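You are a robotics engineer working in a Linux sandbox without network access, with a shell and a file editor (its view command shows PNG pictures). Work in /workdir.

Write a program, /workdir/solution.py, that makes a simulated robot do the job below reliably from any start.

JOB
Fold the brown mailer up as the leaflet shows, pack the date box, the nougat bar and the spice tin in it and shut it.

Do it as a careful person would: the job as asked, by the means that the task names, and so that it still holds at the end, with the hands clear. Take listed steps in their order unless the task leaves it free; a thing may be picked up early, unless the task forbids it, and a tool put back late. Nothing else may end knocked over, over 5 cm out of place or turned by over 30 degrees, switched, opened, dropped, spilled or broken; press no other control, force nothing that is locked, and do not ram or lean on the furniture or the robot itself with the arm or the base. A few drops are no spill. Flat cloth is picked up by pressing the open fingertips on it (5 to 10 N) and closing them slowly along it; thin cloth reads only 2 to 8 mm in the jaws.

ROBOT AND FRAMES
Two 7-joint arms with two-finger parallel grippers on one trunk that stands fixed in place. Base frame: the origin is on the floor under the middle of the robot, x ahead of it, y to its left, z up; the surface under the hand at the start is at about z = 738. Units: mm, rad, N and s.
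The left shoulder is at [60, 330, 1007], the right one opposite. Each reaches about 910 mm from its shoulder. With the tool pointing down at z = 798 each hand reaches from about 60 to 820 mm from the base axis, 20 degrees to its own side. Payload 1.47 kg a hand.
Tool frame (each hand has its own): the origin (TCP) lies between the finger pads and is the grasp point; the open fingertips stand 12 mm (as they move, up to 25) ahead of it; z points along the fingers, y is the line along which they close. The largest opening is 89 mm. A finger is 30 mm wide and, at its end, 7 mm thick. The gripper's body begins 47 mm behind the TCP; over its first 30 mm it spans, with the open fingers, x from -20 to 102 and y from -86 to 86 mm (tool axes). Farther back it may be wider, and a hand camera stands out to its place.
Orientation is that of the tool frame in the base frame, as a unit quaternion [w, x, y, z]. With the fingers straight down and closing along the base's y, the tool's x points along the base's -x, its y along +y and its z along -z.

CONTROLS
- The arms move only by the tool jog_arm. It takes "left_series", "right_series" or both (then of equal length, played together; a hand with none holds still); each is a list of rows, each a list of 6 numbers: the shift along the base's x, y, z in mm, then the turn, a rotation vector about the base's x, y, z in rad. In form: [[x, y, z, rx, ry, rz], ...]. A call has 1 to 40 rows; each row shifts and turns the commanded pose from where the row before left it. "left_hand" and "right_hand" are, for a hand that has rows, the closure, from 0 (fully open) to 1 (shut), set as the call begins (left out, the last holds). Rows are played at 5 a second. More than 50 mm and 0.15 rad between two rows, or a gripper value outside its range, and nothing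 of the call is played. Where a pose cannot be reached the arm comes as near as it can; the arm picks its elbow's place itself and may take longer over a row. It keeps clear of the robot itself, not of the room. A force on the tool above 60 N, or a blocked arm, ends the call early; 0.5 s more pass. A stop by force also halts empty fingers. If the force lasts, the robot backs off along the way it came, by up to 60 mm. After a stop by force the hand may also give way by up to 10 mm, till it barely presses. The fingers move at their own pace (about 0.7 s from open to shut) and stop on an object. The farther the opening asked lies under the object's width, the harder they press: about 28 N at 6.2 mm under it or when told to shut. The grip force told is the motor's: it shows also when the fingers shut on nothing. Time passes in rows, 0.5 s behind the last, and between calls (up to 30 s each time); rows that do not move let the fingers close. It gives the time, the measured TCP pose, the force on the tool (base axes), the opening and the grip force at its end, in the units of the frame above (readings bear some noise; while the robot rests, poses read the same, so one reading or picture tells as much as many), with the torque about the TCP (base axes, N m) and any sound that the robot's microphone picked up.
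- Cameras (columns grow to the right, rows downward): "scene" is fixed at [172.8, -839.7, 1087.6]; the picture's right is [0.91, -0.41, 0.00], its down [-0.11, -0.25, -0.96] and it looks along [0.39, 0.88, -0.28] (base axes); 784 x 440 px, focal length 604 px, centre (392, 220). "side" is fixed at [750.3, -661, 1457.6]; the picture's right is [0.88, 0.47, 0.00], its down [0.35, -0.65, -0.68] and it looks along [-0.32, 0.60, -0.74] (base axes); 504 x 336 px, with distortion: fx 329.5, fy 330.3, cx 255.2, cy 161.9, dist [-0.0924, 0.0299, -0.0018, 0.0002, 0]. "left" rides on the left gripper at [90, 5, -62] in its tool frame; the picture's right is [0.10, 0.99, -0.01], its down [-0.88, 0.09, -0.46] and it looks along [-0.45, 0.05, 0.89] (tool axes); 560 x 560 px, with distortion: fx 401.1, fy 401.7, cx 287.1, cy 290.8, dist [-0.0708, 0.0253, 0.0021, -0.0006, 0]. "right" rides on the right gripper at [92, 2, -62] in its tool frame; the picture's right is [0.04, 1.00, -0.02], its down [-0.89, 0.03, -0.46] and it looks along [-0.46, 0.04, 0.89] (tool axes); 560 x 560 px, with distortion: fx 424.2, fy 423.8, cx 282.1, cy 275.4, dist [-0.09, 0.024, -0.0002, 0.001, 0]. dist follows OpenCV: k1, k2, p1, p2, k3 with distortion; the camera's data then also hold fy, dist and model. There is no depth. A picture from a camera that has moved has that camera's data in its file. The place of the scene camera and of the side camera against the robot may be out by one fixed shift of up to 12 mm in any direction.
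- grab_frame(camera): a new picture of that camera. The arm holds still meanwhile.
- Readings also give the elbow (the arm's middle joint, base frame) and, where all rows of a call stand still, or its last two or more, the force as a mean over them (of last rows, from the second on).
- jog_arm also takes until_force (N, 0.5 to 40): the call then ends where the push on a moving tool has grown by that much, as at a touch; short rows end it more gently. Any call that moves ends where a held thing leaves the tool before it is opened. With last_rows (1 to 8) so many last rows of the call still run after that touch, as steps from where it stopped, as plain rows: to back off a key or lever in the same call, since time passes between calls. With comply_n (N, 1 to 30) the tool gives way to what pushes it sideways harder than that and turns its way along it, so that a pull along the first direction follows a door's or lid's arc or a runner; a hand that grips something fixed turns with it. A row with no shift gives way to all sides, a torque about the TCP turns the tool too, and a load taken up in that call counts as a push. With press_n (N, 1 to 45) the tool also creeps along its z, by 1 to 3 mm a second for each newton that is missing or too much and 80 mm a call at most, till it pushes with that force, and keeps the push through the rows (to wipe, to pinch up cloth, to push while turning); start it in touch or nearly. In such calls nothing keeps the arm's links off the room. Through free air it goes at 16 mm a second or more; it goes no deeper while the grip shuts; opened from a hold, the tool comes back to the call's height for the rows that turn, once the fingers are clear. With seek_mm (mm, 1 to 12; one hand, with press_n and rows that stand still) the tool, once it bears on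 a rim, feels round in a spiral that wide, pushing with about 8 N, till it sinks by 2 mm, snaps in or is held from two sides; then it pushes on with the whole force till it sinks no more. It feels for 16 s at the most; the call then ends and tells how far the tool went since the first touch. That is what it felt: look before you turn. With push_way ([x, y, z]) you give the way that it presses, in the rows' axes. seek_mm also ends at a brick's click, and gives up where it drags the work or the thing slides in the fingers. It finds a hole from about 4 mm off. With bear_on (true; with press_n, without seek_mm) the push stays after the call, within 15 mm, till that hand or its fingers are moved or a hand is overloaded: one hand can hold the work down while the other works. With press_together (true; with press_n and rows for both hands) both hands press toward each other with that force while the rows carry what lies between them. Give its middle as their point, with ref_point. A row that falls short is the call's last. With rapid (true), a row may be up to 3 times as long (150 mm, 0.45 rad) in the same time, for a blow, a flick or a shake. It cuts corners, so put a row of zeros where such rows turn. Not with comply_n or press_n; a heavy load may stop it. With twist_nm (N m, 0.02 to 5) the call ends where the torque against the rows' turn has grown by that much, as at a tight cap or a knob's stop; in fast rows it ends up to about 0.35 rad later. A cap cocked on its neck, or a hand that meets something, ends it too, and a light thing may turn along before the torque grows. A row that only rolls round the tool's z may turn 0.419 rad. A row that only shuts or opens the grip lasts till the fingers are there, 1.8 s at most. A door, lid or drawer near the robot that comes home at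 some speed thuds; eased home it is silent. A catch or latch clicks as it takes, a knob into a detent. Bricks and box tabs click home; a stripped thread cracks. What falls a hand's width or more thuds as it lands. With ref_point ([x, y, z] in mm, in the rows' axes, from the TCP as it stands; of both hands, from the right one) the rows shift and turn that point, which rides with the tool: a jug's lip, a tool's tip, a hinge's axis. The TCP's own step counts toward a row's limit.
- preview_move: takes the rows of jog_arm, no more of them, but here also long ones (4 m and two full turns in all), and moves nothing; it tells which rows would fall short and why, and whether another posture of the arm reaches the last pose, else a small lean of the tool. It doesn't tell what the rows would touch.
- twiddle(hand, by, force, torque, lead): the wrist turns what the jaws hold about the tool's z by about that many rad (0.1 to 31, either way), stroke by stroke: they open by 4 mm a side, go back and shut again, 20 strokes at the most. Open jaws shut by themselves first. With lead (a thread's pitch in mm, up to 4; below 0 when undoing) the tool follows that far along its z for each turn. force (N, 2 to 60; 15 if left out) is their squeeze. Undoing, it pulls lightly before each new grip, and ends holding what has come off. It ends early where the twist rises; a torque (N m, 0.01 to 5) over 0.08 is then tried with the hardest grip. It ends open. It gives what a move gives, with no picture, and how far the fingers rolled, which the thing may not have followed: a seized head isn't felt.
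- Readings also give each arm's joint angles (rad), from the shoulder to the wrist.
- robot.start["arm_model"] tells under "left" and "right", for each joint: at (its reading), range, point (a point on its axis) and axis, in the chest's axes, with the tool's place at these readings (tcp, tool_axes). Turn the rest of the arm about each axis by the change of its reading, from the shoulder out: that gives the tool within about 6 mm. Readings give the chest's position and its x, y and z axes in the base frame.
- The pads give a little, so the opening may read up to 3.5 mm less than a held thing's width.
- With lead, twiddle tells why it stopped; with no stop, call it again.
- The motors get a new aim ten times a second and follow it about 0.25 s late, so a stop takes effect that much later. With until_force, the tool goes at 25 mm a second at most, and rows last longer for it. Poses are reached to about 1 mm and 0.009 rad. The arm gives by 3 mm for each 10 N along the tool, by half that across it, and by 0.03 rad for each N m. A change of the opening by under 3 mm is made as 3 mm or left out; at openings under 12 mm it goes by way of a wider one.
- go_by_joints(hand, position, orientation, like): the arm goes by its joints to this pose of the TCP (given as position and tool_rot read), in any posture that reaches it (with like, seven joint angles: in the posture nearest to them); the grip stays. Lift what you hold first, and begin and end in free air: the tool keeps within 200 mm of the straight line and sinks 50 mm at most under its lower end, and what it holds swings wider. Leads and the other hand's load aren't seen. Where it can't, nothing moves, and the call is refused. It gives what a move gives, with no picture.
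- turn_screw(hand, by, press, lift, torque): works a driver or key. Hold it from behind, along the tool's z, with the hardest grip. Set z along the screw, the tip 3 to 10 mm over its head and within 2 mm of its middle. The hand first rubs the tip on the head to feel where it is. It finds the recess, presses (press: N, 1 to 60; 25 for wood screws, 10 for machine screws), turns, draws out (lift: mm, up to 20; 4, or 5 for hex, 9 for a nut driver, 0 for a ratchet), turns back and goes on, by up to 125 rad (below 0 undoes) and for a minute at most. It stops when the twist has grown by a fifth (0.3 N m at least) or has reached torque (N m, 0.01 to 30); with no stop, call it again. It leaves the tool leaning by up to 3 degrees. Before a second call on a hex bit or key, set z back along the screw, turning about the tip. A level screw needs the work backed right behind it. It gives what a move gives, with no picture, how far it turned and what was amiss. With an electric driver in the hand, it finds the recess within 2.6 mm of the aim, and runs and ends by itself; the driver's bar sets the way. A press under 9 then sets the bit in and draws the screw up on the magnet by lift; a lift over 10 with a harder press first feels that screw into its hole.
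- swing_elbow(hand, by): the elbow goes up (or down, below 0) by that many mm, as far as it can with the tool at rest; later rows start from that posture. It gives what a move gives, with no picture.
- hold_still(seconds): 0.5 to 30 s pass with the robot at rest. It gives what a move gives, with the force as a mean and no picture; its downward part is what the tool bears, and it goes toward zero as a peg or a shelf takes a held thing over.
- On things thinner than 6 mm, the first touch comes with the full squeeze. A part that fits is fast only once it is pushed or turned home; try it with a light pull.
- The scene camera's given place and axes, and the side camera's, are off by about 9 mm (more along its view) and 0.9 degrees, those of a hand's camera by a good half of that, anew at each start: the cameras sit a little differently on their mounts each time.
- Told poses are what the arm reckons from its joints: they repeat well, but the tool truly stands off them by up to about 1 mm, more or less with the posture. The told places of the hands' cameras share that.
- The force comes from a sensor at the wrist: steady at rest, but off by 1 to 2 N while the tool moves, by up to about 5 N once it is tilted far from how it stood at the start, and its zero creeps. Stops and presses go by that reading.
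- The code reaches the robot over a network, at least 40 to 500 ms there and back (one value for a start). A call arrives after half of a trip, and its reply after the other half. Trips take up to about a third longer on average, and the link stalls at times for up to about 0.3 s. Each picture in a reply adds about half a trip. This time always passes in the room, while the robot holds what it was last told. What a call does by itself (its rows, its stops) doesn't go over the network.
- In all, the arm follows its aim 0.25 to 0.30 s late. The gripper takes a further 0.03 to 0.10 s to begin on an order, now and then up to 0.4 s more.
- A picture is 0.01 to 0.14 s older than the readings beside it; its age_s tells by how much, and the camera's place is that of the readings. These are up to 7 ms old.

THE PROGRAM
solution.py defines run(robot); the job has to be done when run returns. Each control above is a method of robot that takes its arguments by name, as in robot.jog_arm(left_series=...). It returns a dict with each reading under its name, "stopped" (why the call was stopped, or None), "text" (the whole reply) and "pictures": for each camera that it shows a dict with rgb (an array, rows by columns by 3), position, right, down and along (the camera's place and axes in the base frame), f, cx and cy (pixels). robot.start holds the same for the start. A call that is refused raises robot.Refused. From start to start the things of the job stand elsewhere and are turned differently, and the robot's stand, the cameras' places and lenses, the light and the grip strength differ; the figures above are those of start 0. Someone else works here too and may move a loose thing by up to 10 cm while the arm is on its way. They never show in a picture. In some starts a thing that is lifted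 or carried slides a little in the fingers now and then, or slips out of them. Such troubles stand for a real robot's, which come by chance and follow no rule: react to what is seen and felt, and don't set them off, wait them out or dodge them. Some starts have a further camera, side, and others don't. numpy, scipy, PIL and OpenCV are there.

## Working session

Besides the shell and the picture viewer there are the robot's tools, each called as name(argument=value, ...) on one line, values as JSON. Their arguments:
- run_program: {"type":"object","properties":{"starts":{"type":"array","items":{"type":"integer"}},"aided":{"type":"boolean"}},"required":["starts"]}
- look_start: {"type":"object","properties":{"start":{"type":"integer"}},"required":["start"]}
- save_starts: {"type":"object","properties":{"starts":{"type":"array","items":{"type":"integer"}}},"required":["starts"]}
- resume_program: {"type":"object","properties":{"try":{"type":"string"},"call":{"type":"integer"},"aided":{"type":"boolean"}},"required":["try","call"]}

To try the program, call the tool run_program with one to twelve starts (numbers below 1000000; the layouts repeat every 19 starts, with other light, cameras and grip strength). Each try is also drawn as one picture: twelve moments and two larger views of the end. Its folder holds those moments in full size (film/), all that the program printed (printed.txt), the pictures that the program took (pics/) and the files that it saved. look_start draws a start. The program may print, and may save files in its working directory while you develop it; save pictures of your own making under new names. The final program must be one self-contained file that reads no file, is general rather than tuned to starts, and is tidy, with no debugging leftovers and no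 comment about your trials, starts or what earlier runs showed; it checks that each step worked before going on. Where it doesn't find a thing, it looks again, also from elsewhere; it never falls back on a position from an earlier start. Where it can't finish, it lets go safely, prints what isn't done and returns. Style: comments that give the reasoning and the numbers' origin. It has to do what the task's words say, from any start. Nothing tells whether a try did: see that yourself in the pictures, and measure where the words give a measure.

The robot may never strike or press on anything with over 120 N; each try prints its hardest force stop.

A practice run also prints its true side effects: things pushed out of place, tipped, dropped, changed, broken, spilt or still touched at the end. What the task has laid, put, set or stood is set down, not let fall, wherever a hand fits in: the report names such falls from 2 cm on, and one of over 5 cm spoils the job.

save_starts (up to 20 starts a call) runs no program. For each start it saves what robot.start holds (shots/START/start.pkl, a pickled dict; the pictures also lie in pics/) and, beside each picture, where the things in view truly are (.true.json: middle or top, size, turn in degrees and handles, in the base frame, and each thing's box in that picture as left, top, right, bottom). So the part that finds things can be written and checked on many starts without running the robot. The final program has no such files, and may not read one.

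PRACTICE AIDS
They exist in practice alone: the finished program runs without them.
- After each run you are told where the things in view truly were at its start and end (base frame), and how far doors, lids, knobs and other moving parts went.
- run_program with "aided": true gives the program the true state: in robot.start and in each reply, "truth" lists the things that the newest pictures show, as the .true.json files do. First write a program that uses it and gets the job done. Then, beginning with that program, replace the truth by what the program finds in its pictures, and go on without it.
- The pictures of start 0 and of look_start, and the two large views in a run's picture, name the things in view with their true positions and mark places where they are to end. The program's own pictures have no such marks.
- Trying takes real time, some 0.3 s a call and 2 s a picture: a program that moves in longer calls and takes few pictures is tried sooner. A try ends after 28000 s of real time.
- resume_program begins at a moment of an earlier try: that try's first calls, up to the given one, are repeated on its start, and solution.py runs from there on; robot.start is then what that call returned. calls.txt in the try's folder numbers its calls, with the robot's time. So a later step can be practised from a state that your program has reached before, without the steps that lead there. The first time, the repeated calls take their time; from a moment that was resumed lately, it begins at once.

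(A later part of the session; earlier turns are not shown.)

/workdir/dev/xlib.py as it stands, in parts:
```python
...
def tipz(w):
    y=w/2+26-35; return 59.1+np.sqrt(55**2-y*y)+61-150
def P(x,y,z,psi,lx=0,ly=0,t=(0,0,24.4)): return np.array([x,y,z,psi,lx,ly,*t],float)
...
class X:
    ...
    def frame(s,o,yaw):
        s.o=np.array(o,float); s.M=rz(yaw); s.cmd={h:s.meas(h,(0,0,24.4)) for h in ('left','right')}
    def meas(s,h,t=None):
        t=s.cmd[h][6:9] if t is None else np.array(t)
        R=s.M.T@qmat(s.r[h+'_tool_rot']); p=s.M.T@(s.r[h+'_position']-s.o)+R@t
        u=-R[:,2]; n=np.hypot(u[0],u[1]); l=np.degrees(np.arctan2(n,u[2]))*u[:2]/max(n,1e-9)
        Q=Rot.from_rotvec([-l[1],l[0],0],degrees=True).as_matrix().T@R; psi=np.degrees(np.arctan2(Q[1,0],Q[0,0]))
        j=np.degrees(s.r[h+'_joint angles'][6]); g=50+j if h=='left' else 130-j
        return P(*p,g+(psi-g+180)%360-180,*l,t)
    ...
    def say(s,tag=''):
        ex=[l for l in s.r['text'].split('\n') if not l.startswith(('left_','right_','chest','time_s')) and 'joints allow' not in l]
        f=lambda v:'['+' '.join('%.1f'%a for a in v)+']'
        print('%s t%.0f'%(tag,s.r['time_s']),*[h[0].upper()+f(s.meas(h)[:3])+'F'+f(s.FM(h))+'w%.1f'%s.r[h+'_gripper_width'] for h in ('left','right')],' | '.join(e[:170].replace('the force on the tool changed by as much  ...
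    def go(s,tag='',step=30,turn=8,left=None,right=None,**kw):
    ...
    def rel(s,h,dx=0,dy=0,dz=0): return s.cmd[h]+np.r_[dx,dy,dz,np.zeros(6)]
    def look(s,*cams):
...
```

```bash
/workdir/dev/lg
```

```text
15:47
runs/005_start18
turn t7 L[-100.2 -133.2 149.2]F[-0.1 -0.1 0.3]w0.0 R[200.9 -1.1 198.8]F[0.4 -0.3 0.0]w60.0 
up t10 L[-34.5 -133.8 38.9]F[0.0 0.2 0.1]w0.0 R[20.2 9.8 38.4]F[-0.3 -0.3 -0.1]w60.0 
dn t11 L[-34.7 -120.3 0.1]F[0.2 -0.3 0.9]w0.0 R[20.4 9.8 7.2]F[-0.3 0.1 0.1]w60.0 
touchR t13 L[-34.8 -120.3 0.1]F[0.1 -0.2 0.4]w0.0 R[20.6 10.1 2.9]F[0.0 0.1 0.3]w60.0 stopped in row 6 (right hand): touch
press t14 L[-34.7 -120.4 0.1]F[0.1 -0.2 0.1]w0.0 R[20.0 11.1 2.4]F[0.9 -1.3 9.6]w60.8 
edge t17 L[-34.7 -111.6 -0.0]F[-0.0 -0.2 -0.3]w0.0 R[20.3 11.4 2.8]F[0.1 -0.0 1.3]w60.0 stopped in row 11 (left hand): touch
push t18 L[-35.1 -111.0 0.9]F[0.1 -0.8 -0.5]w0.0 R[20.3 11.6 2.8]F[-0.0 0.5 1.2]w60.0 
arc3 t19 L[-35.1 -110.8 4.2]F[0.1 -0.2 -0.3]w0.0 R[20.3 11.4 2.8]F[-0.1 0.3 1.5]w60.0 
arc6 t20 L[-34.8 -111.2 7.2]F[0.1 0.1 -0.2]w0.0 R[20.3 11.4 2.8]F[-0.3 0.2 1.4]w60.0 
arc10 t21 L[-34.9 -110.4 11.3]F[0.0 0.2 -0.2]w0.0 R[20.3 11.4 2.7]F[-0.2 0.2 1.3]w60.0 
   angles BW=-0 FW=0 LBE=0 LFE=0 LOW=0 L=0 RBE=0 RFE=0 RIW=-0 ROW=0 RWT=-0 [([479.0, -27.0, 750.0], -84.0, 0)]
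arc20 t23 L[-34.6 -108.2 20.9]F[-0.1 0.0 0.0]w0.0 R[20.3 11.4 2.8]F[-0.3 0.2 1.4]w60.0 
arc30 t24 L[-35.4 -103.0 30.5]F[0.3 -0.2 0.0]w0.0 R[20.3 11.4 2.7]F[-0.2 0.2 1.4]w60.0 
   angles BW=-0 FW=0 LBE=0 LFE=0 LOW=0 L=0 RBE=0 RFE=0 RIW=-0 ROW=0 RWT=-0 [([479.0, -27.0, 750.0], -84.0, 0)]
arc45 t26 L[-35.7 -93.8 42.9]F[0.1 -0.0 0.0]w0.0 R[20.3 11.4 2.8]F[-0.1 0.1 1.4]w60.0 
arc60 t27 L[-35.2 -81.9 43.1]F[0.3 -0.1 0.0]w0.0 R[20.2 11.3 2.8]F[-0.2 0.1 1.4]w60.0 
   angles BW=-0 FW=0 LBE=0 LFE=0 LOW=0 L=0 RBE=0 RFE=0 RIW=-0 ROW=0 RWT=-0 [([479.0, -27.0, 750.0], -84.0, 0)]
arc75 t29 L[-34.7 -68.3 42.9]F[0.3 -0.1 0.3]w0.0 R[20.2 11.3 2.7]F[-0.2 0.0 1.2]w60.0 
arc90 t31 L[-35.6 -53.0 42.8]F[-0.0 -0.2 -0.1]w0.0 R[20.2 11.3 2.7]F[-0.3 -0.1 1.3]w60.0 
   angles BW=-0 FW=0 LBE=0 LFE=0 LOW=0 LWT=-0 L=0 RBE=0 RFE=0 ROW=0 RWT=-0 [([479.0, -27.0, 750.0], -84.0, 0)]
back t34 L[-35.0 -139.9 60.7]F[-0.0 -0.3 0.3]w0.0 R[20.2 11.3 2.7]F[-0.1 0.1 1.2]w60.0 
   angles BW=-0 FW=0 LBE=0 LFE=0 LOW=0 L=0 RBE=0 RFE=0 RIW=-0 ROW=0 RWT=-0 [([479.0, -27.0, 750.0], -84.0, 0)]
   angles BW=-0 FW=0 LBE=0 LFE=0 LOW=0 L=0 RBE=0 RFE=0 RIW=-0 ROW=0 RWT=-0 [([479.0, -27.0, 750.0], -84.0, 0)]
```

```bash
cd /workdir; cat > tmp/e.py <<'E'
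def run(robot):
    x=X(robot,[475.8,-28,748.6],-83.6)
    L=lambda a,b,c:P(a,b,c,-90,t=(-15,0,24.4)); R=lambda a,b,c:P(a,b,c,0,35,0,t=(15,0,tipz(60)))
    x.go('dn',left=L(-35,-119,1.0),right=R(20,10,5))
    x.go('press',right=[x.cmd['right']]*6,press_n=20,bear_on=True,push_way=[0,0,-1])
    x.go('edge',left=L(-35,-110,1.0),step=1,until_force=3)
    y0=x.meas('left')[1]
    x.go('push',left=L(-35,y0+1,1.0))
    for a in (3,6,10,20,30,45,60,75,90):
        t=np.radians(a); x.go('arc%d'%a,left=L(-35,y0+1+59*(1-np.cos(t))-1.5*np.sin(t),1.0+59*np.sin(min(t,.8))),step=4)
        if a in (10,30,60,90): x.look('scene')
    x.go('back',left=L(-35,-140,60),step=10); x.look('scene')
    robot.hold_still(seconds=5); x.look('scene')
E
cat dev/xlib.py tmp/e.py > solution.py
```

```text
(no output)
```

resume_program(try="005_start18", call=2, aided=true)

```text
start 18: the program ran to its end; ended at 39 s after 21 calls; force stops 0; side effects: parcel is still touched; picture: runs/006_start18/film.png
truly, at the start (base frame, mm): brown mailer middle [476.0, -28.0, 750.0], turned -84.0 degrees; date box middle [698.0, 354.0, 758.0], turned -34.0 degrees; brown mailer inside top [480.0, -28.0, 752.0], turned -84.0 degrees; nougat bar middle [491.0, -304.0, 757.0], turned -77.0 degrees; spice tin middle [816.0, -224.0, 757.0], turned -133.0 degrees; brown mailer left inner wall middle [456.0, 155.0, 750.0], turned to 0.0 degrees (shut 90.0, open 0.0); brown mailer left wall top middle [460.0, 123.0, 750.0], turned to 0.0 degrees (shut 90.0, open 0.0); brown mailer left outer wall middle [463.0, 91.0, 750.0], turned to -0.0 degrees (shut 90.0, open 0.0); brown mailer left front ear middle [380.0, 74.0, 750.0], turned to -0.0 degrees (shut 90.0, open 0.0); brown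 mailer right front ear middle [405.0, -149.0, 750.0], turned to -0.0 degrees (shut 90.0, open 0.0); brown mailer right inner wall middle [497.0, -211.0, 750.0], turned to 0.0 degrees (shut 90.0, open 0.0); brown mailer right wall top middle [493.0, -179.0, 750.0], turned to 0.0 degrees (shut 90.0, open 0.0); brown mailer right outer wall middle [490.0, -147.0, 750.0], turned to -0.0 degrees (shut 90.0, open 0.0); brown mailer left back ear middle [548.0, 93.0, 750.0], turned to 0.0 degrees (shut 90.0, open 0.0); brown mailer front wall middle [392.0, -37.0, 750.0], turned to 0.0 degrees (shut 90.0, open 0.0); brown mailer right back ear middle [573.0, -130.0, 750.0], turned to 0.0 degrees (shut 90.0, open 0.0)
truly, at the end (base frame, mm): brown mailer middle [480.0, -27.0, 750.0], turned -84.0 degrees; date box middle [698.0, 354.0, 758.0], turned -34.0 degrees; brown mailer inside top [484.0, -27.0, 752.0], turned -84.0 degrees; nougat bar middle [491.0, -304.0, 757.0], turned -77.0 degrees; spice tin middle [816.0, -224.0, 757.0], turned -133.0 degrees; brown mailer back wall middle [565.0, -18.0, 750.0], turned to 0.0 degrees (shut 90.0, open 0.0); brown mailer front wall middle [395.0, -36.0, 750.0], turned to 0.0 degrees (shut 90.0, open 0.0); brown mailer right outer wall middle [492.0, -147.0, 750.0], turned to 0.0 degrees (shut 90.0, open 0.0); brown mailer right back ear middle [575.0, -130.0, 750.0], turned to 0.0 degrees (shut 90.0, open 0.0); brown mailer right front ear middle [408.0, -148.0, 750.0], turned to 0.0 degrees (shut 90.0, open 0.0); brown mailer right wall top middle [496.0, -179.0, 750.0], turned to -0.0 degrees (shut 90.0, open 0.0); brown mailer left front ear middle [384.0, 76.0, 750.0], turned to 0.0 degrees (shut 90.0, open 0.0); brown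 mailer left outer wall middle [467.0, 92.0, 750.0], turned to 0.0 degrees (shut 90.0, open 0.0); brown mailer left back ear middle [551.0, 93.0, 750.0], turned to 0.0 degrees (shut 90.0, open 0.0); brown mailer lid middle [648.0, -9.0, 750.0], turned to -0.0 degrees (shut 90.0, open 0.0); brown mailer right inner wall middle [499.0, -210.0, 750.0], turned to -0.0 degrees (shut 90.0, open 0.0)
truly, parts that move: brown mailer left inner wall turns from 90 (shut) to 0 (open) degrees: 0 at the start, 0 to 0 on the way, 0 at the end; brown mailer left wall top turns from 90 (shut) to 0 (open) degrees: 0 at the start, 0 to 0 on the way, -0 at the end; brown mailer left outer wall turns from 90 (shut) to 0 (open) degrees: -0 at the start, -0 to -0 on the way, 0 at the end; brown mailer left front ear turns from 90 (shut) to 0 (open) degrees: -0 at the start, -0 to -0 on the way, 0 at the end; brown mailer right front ear turns from 90 (shut) to 0 (open) degrees: -0 at the start, -0 to -0 on the way, 0 at the end; brown mailer right inner wall turns from 90 (shut) to 0 (open) degrees: 0 at the start, 0 to 0 on the way, -0 at the end; brown mailer right wall top turns from 90 (shut) to 0 (open) degrees: 0 at the start, 0 to 0 on the way, -0 at the end; brown mailer right outer wall turns from 90 (shut) to 0 (open) degrees: -0 at the start, -0 to -0 on the way, 0 at the end
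```

```bash
/workdir/dev/lg
```

```text
15:49
runs/006_start18
dn t11 L[-34.1 -118.9 0.8]F[0.4 -0.2 0.2]w0.0 R[20.6 10.3 5.6]F[-0.4 0.1 0.1]w60.0 
press t13 L[-34.6 -119.3 1.0]F[-0.0 -0.4 0.3]w0.0 R[19.2 12.6 1.9]F[0.6 -3.4 19.9]w62.0 
edge t16 L[-34.7 -110.6 1.3]F[0.0 -2.6 0.1]w0.0 R[19.5 13.2 1.7]F[0.4 -1.8 19.2]w62.0 
push t16 L[-34.9 -110.4 1.3]F[-0.0 -2.7 0.0]w0.0 R[19.4 13.4 1.7]F[0.3 -1.5 19.0]w62.0 
arc3 t17 L[-34.8 -108.9 3.8]F[-0.0 -0.1 -0.1]w0.0 R[19.4 13.5 1.7]F[0.5 -1.9 19.0]w62.0 
arc6 t18 L[-34.6 -109.3 7.1]F[0.5 -0.2 -0.1]w0.0 R[19.4 13.4 1.7]F[0.4 -1.8 18.8]w62.0 
arc10 t20 L[-34.8 -109.2 11.6]F[0.3 0.2 0.2]w0.0 R[19.4 13.4 1.7]F[0.4 -1.8 18.7]w62.0 
   angles BW=0 FW=0 LBE=0 LFE=0 LOW=0 L=-0 RBE=0 RFE=0 RIW=-0 ROW=0 RWT=-0 [([479.0, -27.0, 750.0], -84.0, 0)]
arc20 t21 L[-34.4 -106.7 21.0]F[0.1 -0.3 0.1]w0.0 R[19.4 13.4 1.7]F[0.6 -1.9 18.8]w62.0 
arc30 t23 L[-35.1 -102.2 30.2]F[0.1 -0.2 -0.1]w0.0 R[19.4 13.3 1.7]F[0.4 -1.9 18.7]w62.0 
   angles BW=0 FW=0 LBE=0 LFE=0 LOW=0 L=-0 RBE=0 RFE=0 RIW=-0 ROW=0 RWT=-0 [([480.0, -27.0, 750.0], -84.0, 0)]
arc45 t24 L[-35.2 -92.6 43.5]F[0.2 -0.1 -0.2]w0.0 R[19.4 13.3 1.7]F[0.6 -1.8 18.7]w62.0 
arc60 t26 L[-34.6 -80.9 43.7]F[0.2 -0.2 0.0]w0.0 R[19.4 13.4 1.7]F[0.5 -2.0 19.0]w62.0 
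   angles BW=0 FW=0 LBE=0 LFE=0 LOW=0 L=-0 RBE=0 RFE=0 RIW=-0 ROW=0 RWT=-0 [([480.0, -27.0, 750.0], -84.0, 0)]
arc75 t28 L[-34.6 -66.8 43.5]F[-0.2 0.0 0.1]w0.0 R[19.4 13.4 1.7]F[0.4 -2.0 18.8]w62.0 
arc90 t29 L[-34.4 -51.9 42.8]F[0.4 -0.1 0.0]w0.0 R[19.4 13.4 1.7]F[0.8 -2.0 18.9]w62.0 
   angles BW=0 FW=0 LBE=0 LFE=0 LOW=0 LWT=-0 L=-0 RBE=0 RFE=0 ROW=0 RWT=-0 [([480.0, -27.0, 750.0], -84.0, 0)]
back t32 L[-35.0 -139.9 60.8]F[0.1 0.1 0.0]w0.0 R[19.4 13.4 1.7]F[0.5 -1.8 18.5]w62.0 
   angles BW=0 FW=0 LBE=0 LFE=0 LOW=0 L=-0 RBE=0 RFE=0 RIW=-0 ROW=0 RWT=-0 [([480.0, -27.0, 750.0], -84.0, 0)]
   angles BW=0 FW=0 LBE=0 LFE=0 LOW=0 L=-0 RBE=0 RFE=0 RIW=-0 ROW=0 RWT=-0 [([480.0, -27.0, 750.0], -84.0, 0)]
```

```bash
cd /workdir; cat > tmp/e.py <<'E'
def run(robot):
    x=X(robot,[475.8,-28,748.6],-83.6)
    L=lambda a,b,c:P(a,b,c,180,0,-6,t=(0,-25,tipz(50))); R=lambda a,b,c:P(a,b,c,0,35,0,t=(15,0,tipz(60)))
    x.go('turn',left=L(-45,-122,40),right=R(20,10,5),left_hand=1-50/88.7)
    x.go('press',right=[x.cmd['right']]*6,press_n=35,bear_on=True,push_way=[0,0,-1])
    x.go('dn',left=L(-45,-120,4))
    x.go('dn',left=L(-45,-120,-4),step=1,until_force=2)
    z=x.meas('left')[2]+.2
    x.go('edge',left=L(-45,-105,z),step=1,until_force=4)
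    y0=x.meas('left')[1]+3
    x.go('push',left=L(-45,y0,z))
    for a in (1,2,3,6,10,20,30,45,60):
        t=np.radians(a); x.go('arc%d'%a,left=L(-45,y0+56*(1-np.cos(t)),z+56*np.sin(t)),step=4)
        if a in (10,30,60): x.look('scene')
    x.go('back',left=L(-45,-140,70),step=10); x.look('scene')
    robot.hold_still(seconds=5); x.look('scene')
E
cat dev/xlib.py tmp/e.py > solution.py
```

```text
(no output)
```

resume_program(try="005_start18", call=2, aided=true)

```text
start 18: the program ran to its end; ended at 48 s after 22 calls; force stops 0; side effects: parcel is still touched; picture: runs/007_start18/film.png
truly, at the start (base frame, mm): brown mailer middle [476.0, -28.0, 750.0], turned -84.0 degrees; date box middle [698.0, 354.0, 758.0], turned -34.0 degrees; brown mailer inside top [480.0, -28.0, 752.0], turned -84.0 degrees; nougat bar middle [491.0, -304.0, 757.0], turned -77.0 degrees; spice tin middle [816.0, -224.0, 757.0], turned -133.0 degrees; brown mailer left inner wall middle [456.0, 155.0, 750.0], turned to 0.0 degrees (shut 90.0, open 0.0); brown mailer left wall top middle [460.0, 123.0, 750.0], turned to 0.0 degrees (shut 90.0, open 0.0); brown mailer left outer wall middle [463.0, 91.0, 750.0], turned to -0.0 degrees (shut 90.0, open 0.0); brown mailer left front ear middle [380.0, 74.0, 750.0], turned to -0.0 degrees (shut 90.0, open 0.0); brown mailer right front ear middle [405.0, -149.0, 750.0], turned to -0.0 degrees (shut 90.0, open 0.0); brown mailer right inner wall middle [497.0, -211.0, 750.0], turned to 0.0 degrees (shut 90.0, open 0.0); brown mailer right wall top middle [493.0, -179.0, 750.0], turned to 0.0 degrees (shut 90.0, open 0.0); brown mailer right outer wall middle [490.0, -147.0, 750.0], turned to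 -0.0 degrees (shut 90.0, open 0.0); brown mailer left back ear middle [548.0, 93.0, 750.0], turned to 0.0 degrees (shut 90.0, open 0.0); brown mailer front wall middle [392.0, -37.0, 750.0], turned to 0.0 degrees (shut 90.0, open 0.0); brown mailer right back ear middle [573.0, -130.0, 750.0], turned to 0.0 degrees (shut 90.0, open 0.0)
truly, at the end (base frame, mm): brown mailer middle [482.0, -27.0, 750.0], turned -84.0 degrees; date box middle [698.0, 354.0, 758.0], turned -34.0 degrees; brown mailer inside top [486.0, -26.0, 752.0], turned -84.0 degrees; nougat bar middle [491.0, -304.0, 757.0], turned -77.0 degrees; spice tin middle [816.0, -224.0, 757.0], turned -133.0 degrees; brown mailer back wall middle [567.0, -18.0, 750.0], turned to 0.0 degrees (shut 90.0, open 0.0); brown mailer front wall middle [397.0, -35.0, 750.0], turned to 0.7 degrees (shut 90.0, open 0.0); brown mailer right outer wall middle [494.0, -146.0, 750.0], turned to 0.1 degrees (shut 90.0, open 0.0); brown mailer right back ear middle [577.0, -130.0, 750.0], turned to 0.0 degrees (shut 90.0, open 0.0); brown mailer left front ear middle [387.0, 77.0, 750.0], turned to 0.0 degrees (shut 90.0, open 0.0); brown mailer right front ear middle [409.0, -147.0, 750.0], turned to 0.0 degrees (shut 90.0, open 0.0); brown mailer right wall top middle [497.0, -178.0, 750.0], turned to -0.0 degrees (shut 90.0, open 0.0); brown mailer left outer wall middle [470.0, 93.0, 750.0], turned to 0.0 degrees (shut 90.0, open 0.0); brown mailer left back ear middle [554.0, 93.0, 750.0], turned to 0.0 degrees (shut 90.0, open 0.0); brown mailer lid middle [651.0, -10.0, 750.0], turned to -0.0 degrees (shut 90.0, open 0.0); brown mailer right inner wall middle [500.0, -210.0, 750.0], turned to -0.0 degrees (shut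 90.0, open 0.0)
truly, parts that move: brown mailer left inner wall turns from 90 (shut) to 0 (open) degrees: 0 at the start, 0 to 0 on the way, 0 at the end; brown mailer left wall top turns from 90 (shut) to 0 (open) degrees: 0 at the start, 0 to 0 on the way, -0 at the end; brown mailer left outer wall turns from 90 (shut) to 0 (open) degrees: -0 at the start, -0 to -0 on the way, 0 at the end; brown mailer left front ear turns from 90 (shut) to 0 (open) degrees: -0 at the start, -0 to -0 on the way, 0 at the end; brown mailer right front ear turns from 90 (shut) to 0 (open) degrees: -0 at the start, -0 to -0 on the way, 0 at the end; brown mailer right inner wall turns from 90 (shut) to 0 (open) degrees: 0 at the start, 0 to 0 on the way, -0 at the end; brown mailer right wall top turns from 90 (shut) to 0 (open) degrees: 0 at the start, 0 to 0 on the way, -0 at the end; brown mailer right outer wall turns from 90 (shut) to 0 (open) degrees: -0 at the start, -0 to 0.1 on the way, 0.1 at the end
```

```bash
/workdir/dev/lg
```

```text
15:51
runs/007_start18
turn t18 L[-44.7 -122.0 39.9]F[-0.1 -0.3 -0.3]w50.4 R[20.5 9.8 5.8]F[-0.2 0.0 0.1]w60.0 
press t20 L[-44.7 -122.4 40.1]F[0.2 0.1 0.0]w50.4 R[18.6 13.5 1.0]F[2.0 -7.2 35.3]w64.4 
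dn t21 L[-44.7 -120.2 3.8]F[0.0 0.1 0.0]w50.4 R[18.6 13.6 1.0]F[1.8 -7.0 35.0]w64.4 
dn t23 L[-45.3 -120.7 0.6]F[0.4 -1.1 0.0]w50.4 R[18.6 13.7 1.0]F[2.1 -7.1 35.5]w64.4 stopped in row 6 (left hand): touch
edge t26 L[-44.9 -109.1 0.9]F[0.6 -0.5 -0.1]w50.4 R[19.0 14.9 1.0]F[1.3 -5.4 34.4]w64.4 stopped in row 14 (left hand): touch
push t27 L[-45.3 -107.6 0.5]F[-0.1 -2.5 0.7]w50.8 R[18.8 15.7 1.3]F[1.7 -4.6 35.5]w64.0 
arc1 t28 L[-45.3 -107.1 0.6]F[0.4 -2.6 0.4]w50.8 R[18.9 15.8 1.1]F[1.1 -4.6 33.8]w64.4 
arc2 t29 L[-45.3 -107.1 1.3]F[0.5 -2.9 -0.4]w50.8 R[18.9 15.8 1.1]F[0.9 -4.5 33.7]w64.4 
arc3 t30 L[-45.3 -107.0 2.8]F[-0.5 -2.6 -0.6]w50.8 R[18.9 15.8 1.1]F[1.1 -4.6 33.6]w64.4 
arc6 t31 L[-45.3 -107.0 4.6]F[-0.5 -2.8 -1.0]w50.8 R[18.9 15.8 1.1]F[0.9 -4.5 33.6]w64.4 
arc10 t32 L[-44.6 -105.1 9.9]F[0.2 0.2 -0.2]w50.4 R[18.9 16.0 1.1]F[1.1 -4.4 33.3]w64.4 
   angles BW=0 FW=1 LBE=0 LFE=0 LOW=0 LWT=-0 L=-0 RBE=0 RFE=0 ROW=0 RWT=0 [([482.0, -27.0, 750.0], -84.0, 0)]
arc20 t34 L[-45.6 -103.1 19.2]F[-0.2 -0.2 0.1]w50.4 R[18.9 15.9 1.0]F[0.8 -4.3 33.3]w64.4 
arc30 t35 L[-45.1 -98.1 28.5]F[0.1 -0.0 0.1]w50.4 R[18.9 15.9 1.0]F[0.8 -4.3 33.1]w64.4 
   angles BW=0 FW=1 LBE=0 LFE=0 LOW=0 LWT=-0 L=-0 RBE=0 RFE=0 ROW=0 RWT=0 [([482.0, -27.0, 750.0], -84.0, 0)]
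arc45 t37 L[-45.1 -89.0 39.5]F[0.1 0.2 0.0]w50.4 R[18.9 15.9 1.0]F[0.9 -4.3 33.2]w64.4 
arc60 t39 L[-45.2 -77.4 48.3]F[0.4 -0.1 0.4]w50.4 R[18.9 15.9 1.0]F[0.9 -4.5 33.6]w64.4 
   angles BW=0 FW=1 LBE=0 LFE=0 LOW=0 LWT=-0 L=-0 RBE=0 RFE=0 ROW=0 RWT=-0 [([482.0, -27.0, 750.0], -84.0, 0)]
back t41 L[-45.2 -139.7 69.3]F[0.1 -0.2 0.3]w50.4 R[18.9 15.8 1.1]F[1.4 -5.0 34.1]w64.0 
   angles BW=0 FW=1 LBE=0 LFE=0 LOW=0 L=-0 RBE=0 RFE=0 RIW=-0 ROW=0 RWT=-0 [([482.0, -27.0, 750.0], -84.0, 0)]
   angles BW=0 FW=1 LBE=0 LFE=0 LOW=0 L=-0 RBE=0 RFE=0 RIW=-0 ROW=0 RWT=-0 [([482.0, -27.0, 750.0], -84.0, 0)]
```

```bash
cd /workdir; cat runs/007_start18/calls.txt | head -9 | tr '\n' ';'; cat > tmp/e.py <<'E'
def run(robot):
    x=X(robot,[475.8,-28,748.6],-83.6)
    L=lambda a,b,c:P(a,b,c,180,0,-6,t=(0,-25,tipz(50)))
    x.cmd['left']=x.meas('left',(0,-25,tipz(50)))
    way=(x.M@[0,1,0]).tolist()
    x.go('push',left=[x.cmd['left']]*6,press_n=9,push_way=way)
    x.go('rise',left=x.rel('left',dz=8),step=1,press_n=9,push_way=way)
    x.go('rise',left=x.rel('left',dz=12),step=1.5,press_n=9,push_way=way); x.look()
    x.go('rise',left=x.rel('left',dz=12,dy=4),step=1.5,press_n=7,push_way=way); x.look()
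    x.go('rise',left=x.rel('left',dz=10,dy=6),step=1.5,press_n=5,push_way=way); x.look()
    for i in range(4):
        x.go('back',left=x.rel('left',dy=-4),step=10); x.look('scene')
    robot.hold_still(seconds=5); x.look('scene')
E
cat dev/xlib.py tmp/e.py > solution.py
```

```text
1 7.3 s jog_arm;2 9.9 s jog_arm;3 17.7 s jog_arm;4 19.7 s jog_arm;5 20.9 s jog_arm;6 22.7 s jog_arm;7 26.3 s jog_arm;8 27.2 s jog_arm;9 28.2 s jog_arm;
```

resume_program(try="007_start18", call=7, aided=true)

```text
start 18: the program ran to its end; ended at 51 s after 18 calls; force stops 0; side effects: parcel is still touched; picture: runs/008_start18/film.png
truly, at the start (base frame, mm): brown mailer middle [476.0, -28.0, 750.0], turned -84.0 degrees; date box middle [698.0, 354.0, 758.0], turned -34.0 degrees; brown mailer inside top [480.0, -28.0, 752.0], turned -84.0 degrees; nougat bar middle [491.0, -304.0, 757.0], turned -77.0 degrees; spice tin middle [816.0, -224.0, 757.0], turned -133.0 degrees; brown mailer left inner wall middle [456.0, 155.0, 750.0], turned to 0.0 degrees (shut 90.0, open 0.0); brown mailer left wall top middle [460.0, 123.0, 750.0], turned to 0.0 degrees (shut 90.0, open 0.0); brown mailer left outer wall middle [463.0, 91.0, 750.0], turned to -0.0 degrees (shut 90.0, open 0.0); brown mailer left front ear middle [380.0, 74.0, 750.0], turned to -0.0 degrees (shut 90.0, open 0.0); brown mailer right front ear middle [405.0, -149.0, 750.0], turned to -0.0 degrees (shut 90.0, open 0.0); brown mailer right inner wall middle [497.0, -211.0, 750.0], turned to 0.0 degrees (shut 90.0, open 0.0); brown mailer right wall top middle [493.0, -179.0, 750.0], turned to 0.0 degrees (shut 90.0, open 0.0); brown mailer right outer wall middle [490.0, -147.0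, 750.0], turned to -0.0 degrees (shut 90.0, open 0.0); brown mailer left back ear middle [548.0, 93.0, 750.0], turned to 0.0 degrees (shut 90.0, open 0.0); brown mailer front wall middle [392.0, -37.0, 750.0], turned to 0.0 degrees (shut 90.0, open 0.0); brown mailer right back ear middle [573.0, -130.0, 750.0], turned to 0.0 degrees (shut 90.0, open 0.0)
truly, at the end (base frame, mm): brown mailer middle [490.0, -27.0, 750.0], turned -85.0 degrees; date box middle [698.0, 354.0, 758.0], turned -34.0 degrees; brown mailer inside top [494.0, -26.0, 752.0], turned -85.0 degrees; nougat bar middle [491.0, -304.0, 757.0], turned -77.0 degrees; spice tin middle [816.0, -224.0, 757.0], turned -133.0 degrees; brown mailer back wall middle [575.0, -19.0, 750.0], turned to 0.0 degrees (shut 90.0, open 0.0); brown mailer front wall middle [405.0, -34.0, 750.0], turned to 0.2 degrees (shut 90.0, open 0.0); brown mailer right outer wall middle [500.0, -146.0, 750.0], turned to 0.1 degrees (shut 90.0, open 0.0); brown mailer left outer wall middle [480.0, 93.0, 750.0], turned to 0.1 degrees (shut 90.0, open 0.0); brown mailer left front ear middle [397.0, 78.0, 750.0], turned to 0.0 degrees (shut 90.0, open 0.0); brown mailer right back ear middle [583.0, -131.0, 750.0], turned to 0.0 degrees (shut 90.0, open 0.0); brown mailer left wall top middle [477.0, 125.0, 750.0], turned to -0.0 degrees (shut 90.0, open 0.0); brown mailer right front ear middle [416.0, -146.0, 750.0], turned to 0.0 degrees (shut 90.0, open 0.0); brown mailer right wall top middle [503.0, -178.0, 750.0], turned to 0.0 degrees (shut 90.0, open 0.0); brown mailer left back ear middle [564.0, 92.0, 750.0], turned to 0.0 degrees (shut 90.0, open 0.0); brown mailer left inner wall middle [474.0, 157.0, 750.0],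 turned to -0.0 degrees (shut 90.0, open 0.0)
truly, parts that move: brown mailer left inner wall turns from 90 (shut) to 0 (open) degrees: 0 at the start, 0 to 0 on the way, -0 at the end; brown mailer left wall top turns from 90 (shut) to 0 (open) degrees: 0 at the start, 0 to 0 on the way, -0 at the end; brown mailer left outer wall turns from 90 (shut) to 0 (open) degrees: -0 at the start, -0 to 0.1 on the way, 0.1 at the end; brown mailer left front ear turns from 90 (shut) to 0 (open) degrees: -0 at the start, -0 to -0 on the way, 0 at the end; brown mailer right front ear turns from 90 (shut) to 0 (open) degrees: -0 at the start, -0 to -0 on the way, 0 at the end; brown mailer right inner wall turns from 90 (shut) to 0 (open) degrees: 0 at the start, 0 to 0 on the way, 0 at the end; brown mailer right wall top turns from 90 (shut) to 0 (open) degrees: 0 at the start, 0 to 0 on the way, 0 at the end; brown mailer right outer wall turns from 90 (shut) to 0 (open) degrees: -0 at the start, -0 to 0.1 on the way, 0.1 at the end
```

```bash
/workdir/dev/lg
```

```text
15:52
runs/008_start18
push t29 L[-45.1 -102.8 0.5]F[-0.8 -5.6 2.6]w51.6 R[5.0 17.5 6.9]F[1.8 -2.2 34.9]w63.6 
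rise t31 L[-45.4 -98.4 6.2]F[-0.8 -6.9 -0.6]w51.6 R[5.1 19.7 6.6]F[1.1 0.1 33.9]w63.6 
rise t34 L[-44.9 -75.3 20.0]F[0.2 -0.1 0.2]w50.4 R[5.1 20.3 6.5]F[0.9 0.3 33.6]w63.6 
   angles BW=0 FW=0 LBE=0 LFE=0 LIW=-0 LOW=0 LWT=-0 RBE=0 RFE=0 ROW=0 RWT=0 [([490.0, -27.0, 750.0], -85.0, 0)]
rise t36 L[-44.7 -45.6 32.0]F[0.1 -0.1 0.1]w50.4 R[5.1 20.2 6.5]F[0.9 0.3 33.5]w63.6 
   angles BW=0 FW=0 LBE=0 LFE=0 LIW=-0 LOW=0 LWT=-0 RBE=0 RFE=0 ROW=0 RWT=0 [([490.0, -27.0, 750.0], -85.0, 0)]
rise t39 L[-44.3 -23.9 41.8]F[0.1 0.1 0.1]w50.4 R[5.1 20.2 6.5]F[0.9 0.4 33.4]w63.6 
   angles BW=0 FW=0 LBE=0 LFE=0 LIW=-0 LOW=0 LWT=-0 RBE=0 RFE=0 ROW=0 RWT=0 [([490.0, -27.0, 750.0], -85.0, 0)]
back t40 L[-45.2 -27.7 41.7]F[-0.1 -0.2 0.4]w50.4 R[5.1 20.2 6.5]F[0.9 0.3 33.3]w63.6 
   angles BW=0 FW=0 LBE=0 LFE=0 LIW=-0 LOW=0 LWT=-0 RBE=0 RFE=0 ROW=0 RWT=0 [([490.0, -27.0, 750.0], -85.0, 0)]
back t42 L[-44.8 -31.6 42.3]F[0.2 -0.1 0.2]w50.4 R[5.1 20.2 6.5]F[0.9 0.4 33.0]w63.6 
   angles BW=0 FW=0 LBE=0 LFE=0 LIW=-0 LOW=0 LWT=-0 RBE=0 RFE=0 ROW=0 RWT=0 [([490.0, -27.0, 750.0], -85.0, 0)]
back t43 L[-44.9 -35.5 41.3]F[0.2 0.2 0.4]w50.4 R[5.1 20.2 6.5]F[0.8 0.3 33.5]w63.6 
   angles BW=0 FW=0 LBE=0 LFE=0 LIW=-0 LOW=0 LWT=-0 RBE=0 RFE=0 ROW=0 RWT=0 [([490.0, -27.0, 750.0], -85.0, 0)]
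back t44 L[-44.8 -39.6 41.8]F[0.0 0.0 0.3]w50.4 R[5.1 20.2 6.5]F[0.9 0.5 33.2]w63.6 
   angles BW=0 FW=0 LBE=0 LFE=0 LIW=-0 LOW=0 LWT=-0 RBE=0 RFE=0 ROW=0 RWT=0 [([490.0, -27.0, 750.0], -85.0, 0)]
   angles BW=0 FW=0 LBE=0 LFE=0 LIW=-0 LOW=0 LWT=-0 RBE=0 RFE=0 ROW=0 RWT=0 [([490.0, -27.0, 750.0], -85.0, 0)]
```

```bash
cd /workdir
cat > tmp/e.py <<'E'
def run(robot):
    x=X(robot,[475.8,-28,748.6],-83.6)
    L=lambda a,b,c:P(a,b,c,90,0,-50,t=(15,0,24.4)); R=lambda a,b,c:P(a,b,c,0,35,0,t=(15,0,tipz(60)))
    x.go('turn',left=L(-45,-160,60),right=R(20,10,5))
    x.go('press',right=[x.cmd['right']]*4,press_n=10,push_way=[0,0,-1])
    x.go('drag',right=x.rel('right',dy=-45),step=6,press_n=10,push_way=[0,0,-1])
    x.go('press',right=[x.cmd['right']]*4,press_n=18,bear_on=True,push_way=[0,0,-1])
    T=x.look()['brown mailer']; x.frame(T['centre'][:2]+[748.6],T['yaw'])
    x.go('dn',left=[L(-45,-130,20),L(-45,-128,-4),L(-45,-56.5-50,-4)],step=15)
    def A(a):
        t=np.radians(a); return L(-45,-56.5-50*np.cos(t)-1.5*np.sin(t),1.5+50*np.sin(t)-1.5*np.cos(t))
    cur=0
    for a in (0,2,5,10,20,30,20,15,10,30,45,60,50,40,30,20,60,90,80,70,60,50,40):
        x.go('arc%d'%a,left=[A(b) for b in np.linspace(cur,a,4)[1:]],step=8)
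        if a in (10,20,40) and a<cur or a==90: x.look('scene')
        cur=a
    robot.hold_still(seconds=10); x.look('scene')
E
cat dev/xlib.py tmp/e.py > solution.py
```

```text
(no output)
```

resume_program(try="005_start18", call=2, aided=true)

```text
start 18: the program ran to its end; ended at 70 s after 37 calls; force stops 0; side effects: parcel is still touched; picture: runs/009_start18/film.png
truly, at the start (base frame, mm): brown mailer middle [476.0, -28.0, 750.0], turned -84.0 degrees; date box middle [698.0, 354.0, 758.0], turned -34.0 degrees; brown mailer inside top [480.0, -28.0, 752.0], turned -84.0 degrees; nougat bar middle [491.0, -304.0, 757.0], turned -77.0 degrees; spice tin middle [816.0, -224.0, 757.0], turned -133.0 degrees; brown mailer left inner wall middle [456.0, 155.0, 750.0], turned to 0.0 degrees (shut 90.0, open 0.0); brown mailer left wall top middle [460.0, 123.0, 750.0], turned to 0.0 degrees (shut 90.0, open 0.0); brown mailer left outer wall middle [463.0, 91.0, 750.0], turned to -0.0 degrees (shut 90.0, open 0.0); brown mailer left front ear middle [380.0, 74.0, 750.0], turned to -0.0 degrees (shut 90.0, open 0.0); brown mailer right front ear middle [405.0, -149.0, 750.0], turned to -0.0 degrees (shut 90.0, open 0.0); brown mailer right inner wall middle [497.0, -211.0, 750.0], turned to 0.0 degrees (shut 90.0, open 0.0); brown mailer right wall top middle [493.0, -179.0, 750.0], turned to 0.0 degrees (shut 90.0, open 0.0); brown mailer right outer wall middle [490.0, -147.0, 750.0], turned to -0.0 degrees (shut 90.0, open 0.0); brown mailer left back ear middle [548.0, 93.0, 750.0], turned to 0.0 degrees (shut 90.0, open 0.0); brown mailer front wall middle [392.0, -37.0, 750.0], turned to 0.0 degrees (shut 90.0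, open 0.0); brown mailer right back ear middle [573.0, -130.0, 750.0], turned to 0.0 degrees (shut 90.0, open 0.0)
truly, at the end (base frame, mm): brown mailer middle [442.0, -31.0, 750.0], turned -85.0 degrees; date box middle [698.0, 354.0, 758.0], turned -34.0 degrees; brown mailer inside top [446.0, -31.0, 752.0], turned -85.0 degrees; nougat bar middle [491.0, -304.0, 757.0], turned -77.0 degrees; spice tin middle [816.0, -224.0, 757.0], turned -133.0 degrees; brown mailer front wall middle [364.0, -38.0, 769.0], turned to 42.2 degrees (shut 90.0, open 0.0); brown mailer back wall middle [527.0, -24.0, 750.0], turned to 0.0 degrees (shut 90.0, open 0.0); brown mailer left front ear middle [355.0, 74.0, 769.0], turned to 0.0 degrees (shut 90.0, open 0.0); brown mailer right outer wall middle [452.0, -151.0, 750.0], turned to 0.0 degrees (shut 90.0, open 0.0); brown mailer right back ear middle [535.0, -136.0, 750.0], turned to 0.0 degrees (shut 90.0, open 0.0); brown mailer right front ear middle [375.0, -150.0, 769.0], turned to 0.0 degrees (shut 90.0, open 0.0); brown mailer right wall top middle [455.0, -183.0, 750.0], turned to -0.0 degrees (shut 90.0, open 0.0); brown mailer left outer wall middle [431.0, 88.0, 750.0], turned to 0.0 degrees (shut 90.0, open 0.0); brown mailer left back ear middle [516.0, 88.0, 750.0], turned to 0.0 degrees (shut 90.0, open 0.0); brown mailer right inner wall middle [458.0, -215.0, 750.0], turned to -0.0 degrees (shut 90.0, open 0.0); brown mailer lid middle [610.0, -17.0, 750.0], turned to -0.0 degrees (shut 90.0, open 0.0)
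truly, parts that move: brown mailer left inner wall turns from 90 (shut) to 0 (open) degrees: 0 at the start, 0 to 0 on the way, 0 at the end; brown mailer left wall top turns from 90 (shut) to 0 (open) degrees: 0 at the start, 0 to 0 on the way, -0 at the end; brown mailer left outer wall turns from 90 (shut) to 0 (open) degrees: -0 at the start, -0 to -0 on the way, 0 at the end; brown mailer left front ear turns from 90 (shut) to 0 (open) degrees: -0 at the start, -0 to -0 on the way, 0 at the end; brown mailer right front ear turns from 90 (shut) to 0 (open) degrees: -0 at the start, -0 to -0 on the way, 0 at the end; brown mailer right inner wall turns from 90 (shut) to 0 (open) degrees: 0 at the start, 0 to 0 on the way, -0 at the end; brown mailer right wall top turns from 90 (shut) to 0 (open) degrees: 0 at the start, 0 to 0 on the way, -0 at the end; brown mailer right outer wall turns from 90 (shut) to 0 (open) degrees: -0 at the start, -0 to -0 on the way, 0 at the end
```

```bash
/workdir/dev/lg
```

```text
15:55
runs/009_start18
turn t16 L[-44.4 -160.5 59.4]F[0.7 0.3 -0.7]w0.0 R[20.2 9.5 6.9]F[-0.3 0.0 0.1]w60.0 
press t18 L[-44.5 -160.5 59.5]F[0.7 0.1 -0.7]w0.0 R[19.7 11.1 2.4]F[-0.6 -1.8 11.2]w60.8 
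drag t20 L[-44.5 -160.4 59.5]F[0.9 0.1 -0.6]w0.0 R[20.4 -31.5 2.2]F[-0.3 2.4 6.5]w60.8 
press t22 L[-44.5 -160.5 59.5]F[0.7 0.3 -0.7]w0.0 R[20.4 -31.1 1.7]F[2.4 -1.0 17.7]w62.0 
   angles BW=0 FW=0 LBE=0 LFE=0 LOW=0 L=0 RBE=0 RFE=0 RIW=-0 ROW=0 RWT=-0 [([439.0, -32.0, 750.0], -84.0, 0)]
dn t24 L[-45.3 -107.0 -4.0]F[0.6 -2.6 -0.3]w0.0 R[6.1 6.5 7.6]F[1.9 -0.1 18.1]w62.0 
arc0 t26 L[-45.7 -106.0 -0.1]F[0.9 -2.3 -2.2]w0.0 R[5.9 6.7 7.6]F[1.5 0.6 17.4]w62.0 
arc2 t27 L[-45.4 -106.1 1.5]F[1.6 -0.2 -3.1]w0.0 R[5.9 6.7 7.6]F[1.6 0.6 17.6]w62.0 
arc5 t28 L[-45.4 -106.5 3.9]F[-0.6 -0.8 -3.3]w0.0 R[5.9 6.7 7.6]F[1.6 0.6 17.5]w62.0 
arc10 t30 L[-45.3 -105.4 8.8]F[0.9 -1.6 -4.5]w0.0 R[5.9 6.8 7.6]F[1.4 0.8 17.4]w62.0 
arc20 t31 L[-45.6 -103.5 17.5]F[1.3 -0.1 -3.9]w0.0 R[5.8 6.8 7.6]F[1.5 0.7 17.5]w62.0 
arc30 t32 L[-45.1 -100.4 25.5]F[-1.0 -0.7 -4.8]w0.0 R[5.9 6.7 7.6]F[1.6 0.8 17.4]w62.0 
arc20 t34 L[-45.3 -104.1 18.5]F[0.1 -1.3 -1.7]w0.0 R[5.9 6.7 7.6]F[1.3 0.8 17.4]w62.0 
   angles BW=0 FW=23 LBE=0 LFE=0 LOW=0 L=-0 RBE=0 RFE=0 RIW=-0 ROW=0 RWT=-0 [([440.0, -32.0, 750.0], -84.0, 0)]
arc15 t36 L[-45.4 -105.1 14.9]F[0.5 -1.9 -1.1]w0.0 R[5.9 6.7 7.6]F[1.5 0.7 17.4]w62.0 
arc10 t37 L[-45.2 -105.5 9.8]F[0.8 -0.5 -0.8]w0.0 R[5.9 6.7 7.6]F[1.3 0.8 17.4]w62.0 
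   angles BW=0 FW=15 LBE=0 LFE=0 LOW=0 L=-0 RBE=0 RFE=0 RIW=-0 ROW=0 RWT=-0 [([440.0, -32.0, 750.0], -84.0, 0)]
arc30 t39 L[-45.6 -100.6 25.3]F[1.6 -1.0 -4.5]w0.0 R[5.9 6.7 7.6]F[1.5 0.6 17.3]w62.0 
arc45 t40 L[-45.5 -92.9 35.9]F[-0.4 -1.0 -5.3]w0.0 R[5.8 6.8 7.6]F[1.3 0.9 17.3]w62.0 
arc60 t41 L[-45.7 -82.8 44.6]F[-0.2 -2.2 -4.0]w0.0 R[5.8 6.8 7.6]F[1.2 0.8 17.4]w62.0 
arc50 t43 L[-44.9 -90.1 39.6]F[1.9 -0.9 -3.2]w0.0 R[5.8 6.8 7.6]F[0.8 0.8 17.5]w62.0 
arc40 t44 L[-45.9 -95.2 33.0]F[0.6 -1.1 -1.4]w0.0 R[5.7 6.8 7.5]F[0.7 0.3 18.0]w62.0 
   angles BW=0 FW=40 LBE=0 LFE=0 LOW=0 L=-0 RBE=0 RFE=0 RIW=-0 ROW=0 RWT=-0 [([440.0, -32.0, 750.0], -84.0, 0)]
arc30 t46 L[-45.4 -100.4 26.0]F[0.7 -0.1 -0.6]w0.0 R[5.7 6.8 7.5]F[0.7 0.5 17.8]w62.0 
arc20 t47 L[-45.4 -103.2 18.3]F[0.5 0.1 -0.4]w0.0 R[5.8 6.9 7.5]F[0.6 0.5 17.9]w62.0 
   angles BW=0 FW=28 LBE=0 LFE=0 LOW=0 L=-0 RBE=0 RFE=0 RIW=-0 ROW=0 RWT=-0 [([440.0, -32.0, 750.0], -84.0, 0)]
arc60 t49 L[-45.8 -83.6 43.9]F[0.5 -2.7 -2.6]w0.0 R[5.7 7.1 7.6]F[0.5 0.8 17.8]w62.0 
arc90 t51 L[-46.2 -59.3 52.3]F[0.7 -5.0 -2.2]w0.0 R[5.9 8.6 7.7]F[-0.4 3.4 16.5]w61.2 
   angles BW=0 FW=84 LBE=0 LFE=0 LOW=0 LWT=-0 RBE=0 RFE=0 RIW=-0 ROW=0 RWT=-0 [([442.0, -31.0, 750.0], -85.0, 0)]
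arc80 t53 L[-46.4 -66.6 51.2]F[0.0 -1.9 -0.9]w0.0 R[5.7 8.3 7.4]F[0.9 2.2 17.7]w62.0 
arc70 t54 L[-45.4 -74.9 48.8]F[0.6 -1.1 -0.7]w0.0 R[5.7 8.3 7.4]F[0.8 2.1 17.8]w62.0 
arc60 t56 L[-45.8 -82.4 44.6]F[0.2 -0.6 -0.9]w0.0 R[5.7 8.2 7.4]F[0.9 1.9 17.8]w62.0 
arc50 t57 L[-45.6 -89.6 39.5]F[1.3 0.2 -1.0]w0.0 R[5.7 8.2 7.4]F[1.0 1.8 17.7]w62.0 
arc40 t58 L[-45.7 -95.3 34.1]F[0.9 0.2 -0.7]w0.0 R[5.7 8.2 7.4]F[0.9 1.9 17.7]w62.0 
   angles BW=0 FW=42 LBE=0 LFE=0 LOW=0 L=-0 RBE=0 RFE=0 RIW=-0 ROW=0 RWT=-0 [([442.0, -31.0, 750.0], -85.0, 0)]
   angles BW=0 FW=42 LBE=0 LFE=0 LOW=0 L=-0 RBE=0 RFE=0 RIW=-0 ROW=0 RWT=-0 [([442.0, -31.0, 750.0], -85.0, 0)]
```

```bash
cd /workdir; cat > tmp/e.py <<'E'
def run(robot):
    x=X(robot,[442,-31,748.6],-85)
    R=lambda a,b,c:P(a,b,c,0,35,0,t=(15,0,tipz(60)))
    x.go('mv',right=[R(20,8,15),R(30,60,15),R(30,60,4)])
    x.go('press',right=[x.cmd['right']]*4,press_n=18,bear_on=True,push_way=[0,0,-1])
    def A(a,r=48):
        t=np.radians(a); return P(-35,-56.5-r*np.cos(t)-1.5*np.sin(t),1.5+r*np.sin(t)-1.5*np.cos(t),90,0,np.interp(a,[90,180],[-50,-25]),t=(np.interp(a,[125,150],[15,-15]),0,24.4))
    cur=40
    for a in (90,105,120,40,120,135,150,165,175,180,150,120,100,60):
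        x.go('arc%d'%a,left=[A(b) for b in np.linspace(cur,a,2+abs(a-cur)//8)[1:]],step=15)
        if a in (40,120,150,165,180,60): x.look('scene')
        cur=a
    x.go('again',left=[A(b) for b in np.linspace(60,180,15)],step=15); x.r=robot.hold_still(seconds=10); x.say()
    x.go('back',left=[A(b) for b in np.linspace(180,60,15)],step=15); x.look()
    robot.hold_still(seconds=10); x.look('scene')
E
cat dev/xlib.py tmp/e.py > solution.py
```

```text
(no output)
```

resume_program(try="009_start18", call=35, aided=true)

```text
start 18: the program ran to its end; ended at 115 s after 31 calls; force stops 0; side effects: parcel is still touched; parcel back is still touched; parcel front is still touched; picture: runs/010_start18/film.png
truly, at the start (base frame, mm): brown mailer middle [476.0, -28.0, 750.0], turned -84.0 degrees; date box middle [698.0, 354.0, 758.0], turned -34.0 degrees; brown mailer inside top [480.0, -28.0, 752.0], turned -84.0 degrees; nougat bar middle [491.0, -304.0, 757.0], turned -77.0 degrees; spice tin middle [816.0, -224.0, 757.0], turned -133.0 degrees; brown mailer left inner wall middle [456.0, 155.0, 750.0], turned to 0.0 degrees (shut 90.0, open 0.0); brown mailer left wall top middle [460.0, 123.0, 750.0], turned to 0.0 degrees (shut 90.0, open 0.0); brown mailer left outer wall middle [463.0, 91.0, 750.0], turned to -0.0 degrees (shut 90.0, open 0.0); brown mailer left front ear middle [380.0, 74.0, 750.0], turned to -0.0 degrees (shut 90.0, open 0.0); brown mailer right front ear middle [405.0, -149.0, 750.0], turned to -0.0 degrees (shut 90.0, open 0.0); brown mailer right inner wall middle [497.0, -211.0, 750.0], turned to 0.0 degrees (shut 90.0, open 0.0); brown mailer right wall top middle [493.0, -179.0, 750.0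], turned to 0.0 degrees (shut 90.0, open 0.0); brown mailer right outer wall middle [490.0, -147.0, 750.0], turned to -0.0 degrees (shut 90.0, open 0.0); brown mailer left back ear middle [548.0, 93.0, 750.0], turned to 0.0 degrees (shut 90.0, open 0.0); brown mailer front wall middle [392.0, -37.0, 750.0], turned to 0.0 degrees (shut 90.0, open 0.0); brown mailer right back ear middle [573.0, -130.0, 750.0], turned to 0.0 degrees (shut 90.0, open 0.0)
truly, at the end (base frame, mm): brown mailer middle [455.0, -30.0, 750.0], turned -89.0 degrees; date box middle [698.0, 354.0, 758.0], turned -34.0 degrees; brown mailer inside top [459.0, -30.0, 752.0], turned -89.0 degrees; nougat bar middle [491.0, -304.0, 757.0], turned -77.0 degrees; spice tin middle [816.0, -224.0, 757.0], turned -133.0 degrees; brown mailer back wall middle [540.0, -28.0, 750.0], turned to -0.0 degrees (shut 90.0, open 0.0); brown mailer front wall middle [418.0, -30.0, 771.0], turned to 133.0 degrees (shut 90.0, open 0.0); brown mailer right back ear middle [540.0, -141.0, 750.0], turned to 0.1 degrees (shut 90.0, open 0.0); brown mailer right outer wall middle [456.0, -150.0, 750.0], turned to 0.1 degrees (shut 90.0, open 0.0); brown mailer left front ear middle [403.0, 76.0, 781.0], turned to -40.7 degrees (shut 90.0, open 0.0); brown mailer right front ear middle [407.0, -137.0, 781.0], turned to -40.7 degrees (shut 90.0, open 0.0); brown mailer right wall top middle [457.0, -182.0, 750.0], turned to -0.0 degrees (shut 90.0, open 0.0); brown mailer lid middle [624.0, -27.0, 750.0], turned to 0.0 degrees (shut 90.0, open 0.0); brown mailer left back ear middle [537.0, 84.0, 750.0], turned to 0.0 degrees (shut 90.0, open 0.0); brown mailer right lid wing middle [626.0, -128.0, 750.0], turned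 to 0.0 degrees (shut 90.0, open 0.0); brown mailer left outer wall middle [453.0, 90.0, 750.0], turned to 0.3 degrees (shut 90.0, open 0.0)
truly, parts that move: brown mailer left inner wall turns from 90 (shut) to 0 (open) degrees: 0 at the start, 0 to 0 on the way, 0 at the end; brown mailer left wall top turns from 90 (shut) to 0 (open) degrees: 0 at the start, 0 to 0 on the way, 0 at the end; brown mailer left outer wall turns from 90 (shut) to 0 (open) degrees: -0 at the start, -0 to 0.3 on the way, 0.3 at the end; brown mailer left front ear turns from 90 (shut) to 0 (open) degrees: -0 at the start, -72.1 to -0 on the way, -40.7 at the end; brown mailer right front ear turns from 90 (shut) to 0 (open) degrees: -0 at the start, -72.1 to -0 on the way, -40.7 at the end; brown mailer right inner wall turns from 90 (shut) to 0 (open) degrees: 0 at the start, 0 to 0 on the way, -0 at the end; brown mailer right wall top turns from 90 (shut) to 0 (open) degrees: 0 at the start, 0 to 0 on the way, -0 at the end; brown mailer right outer wall turns from 90 (shut) to 0 (open) degrees: -0 at the start, -0 to 0.1 on the way, 0.1 at the end
```

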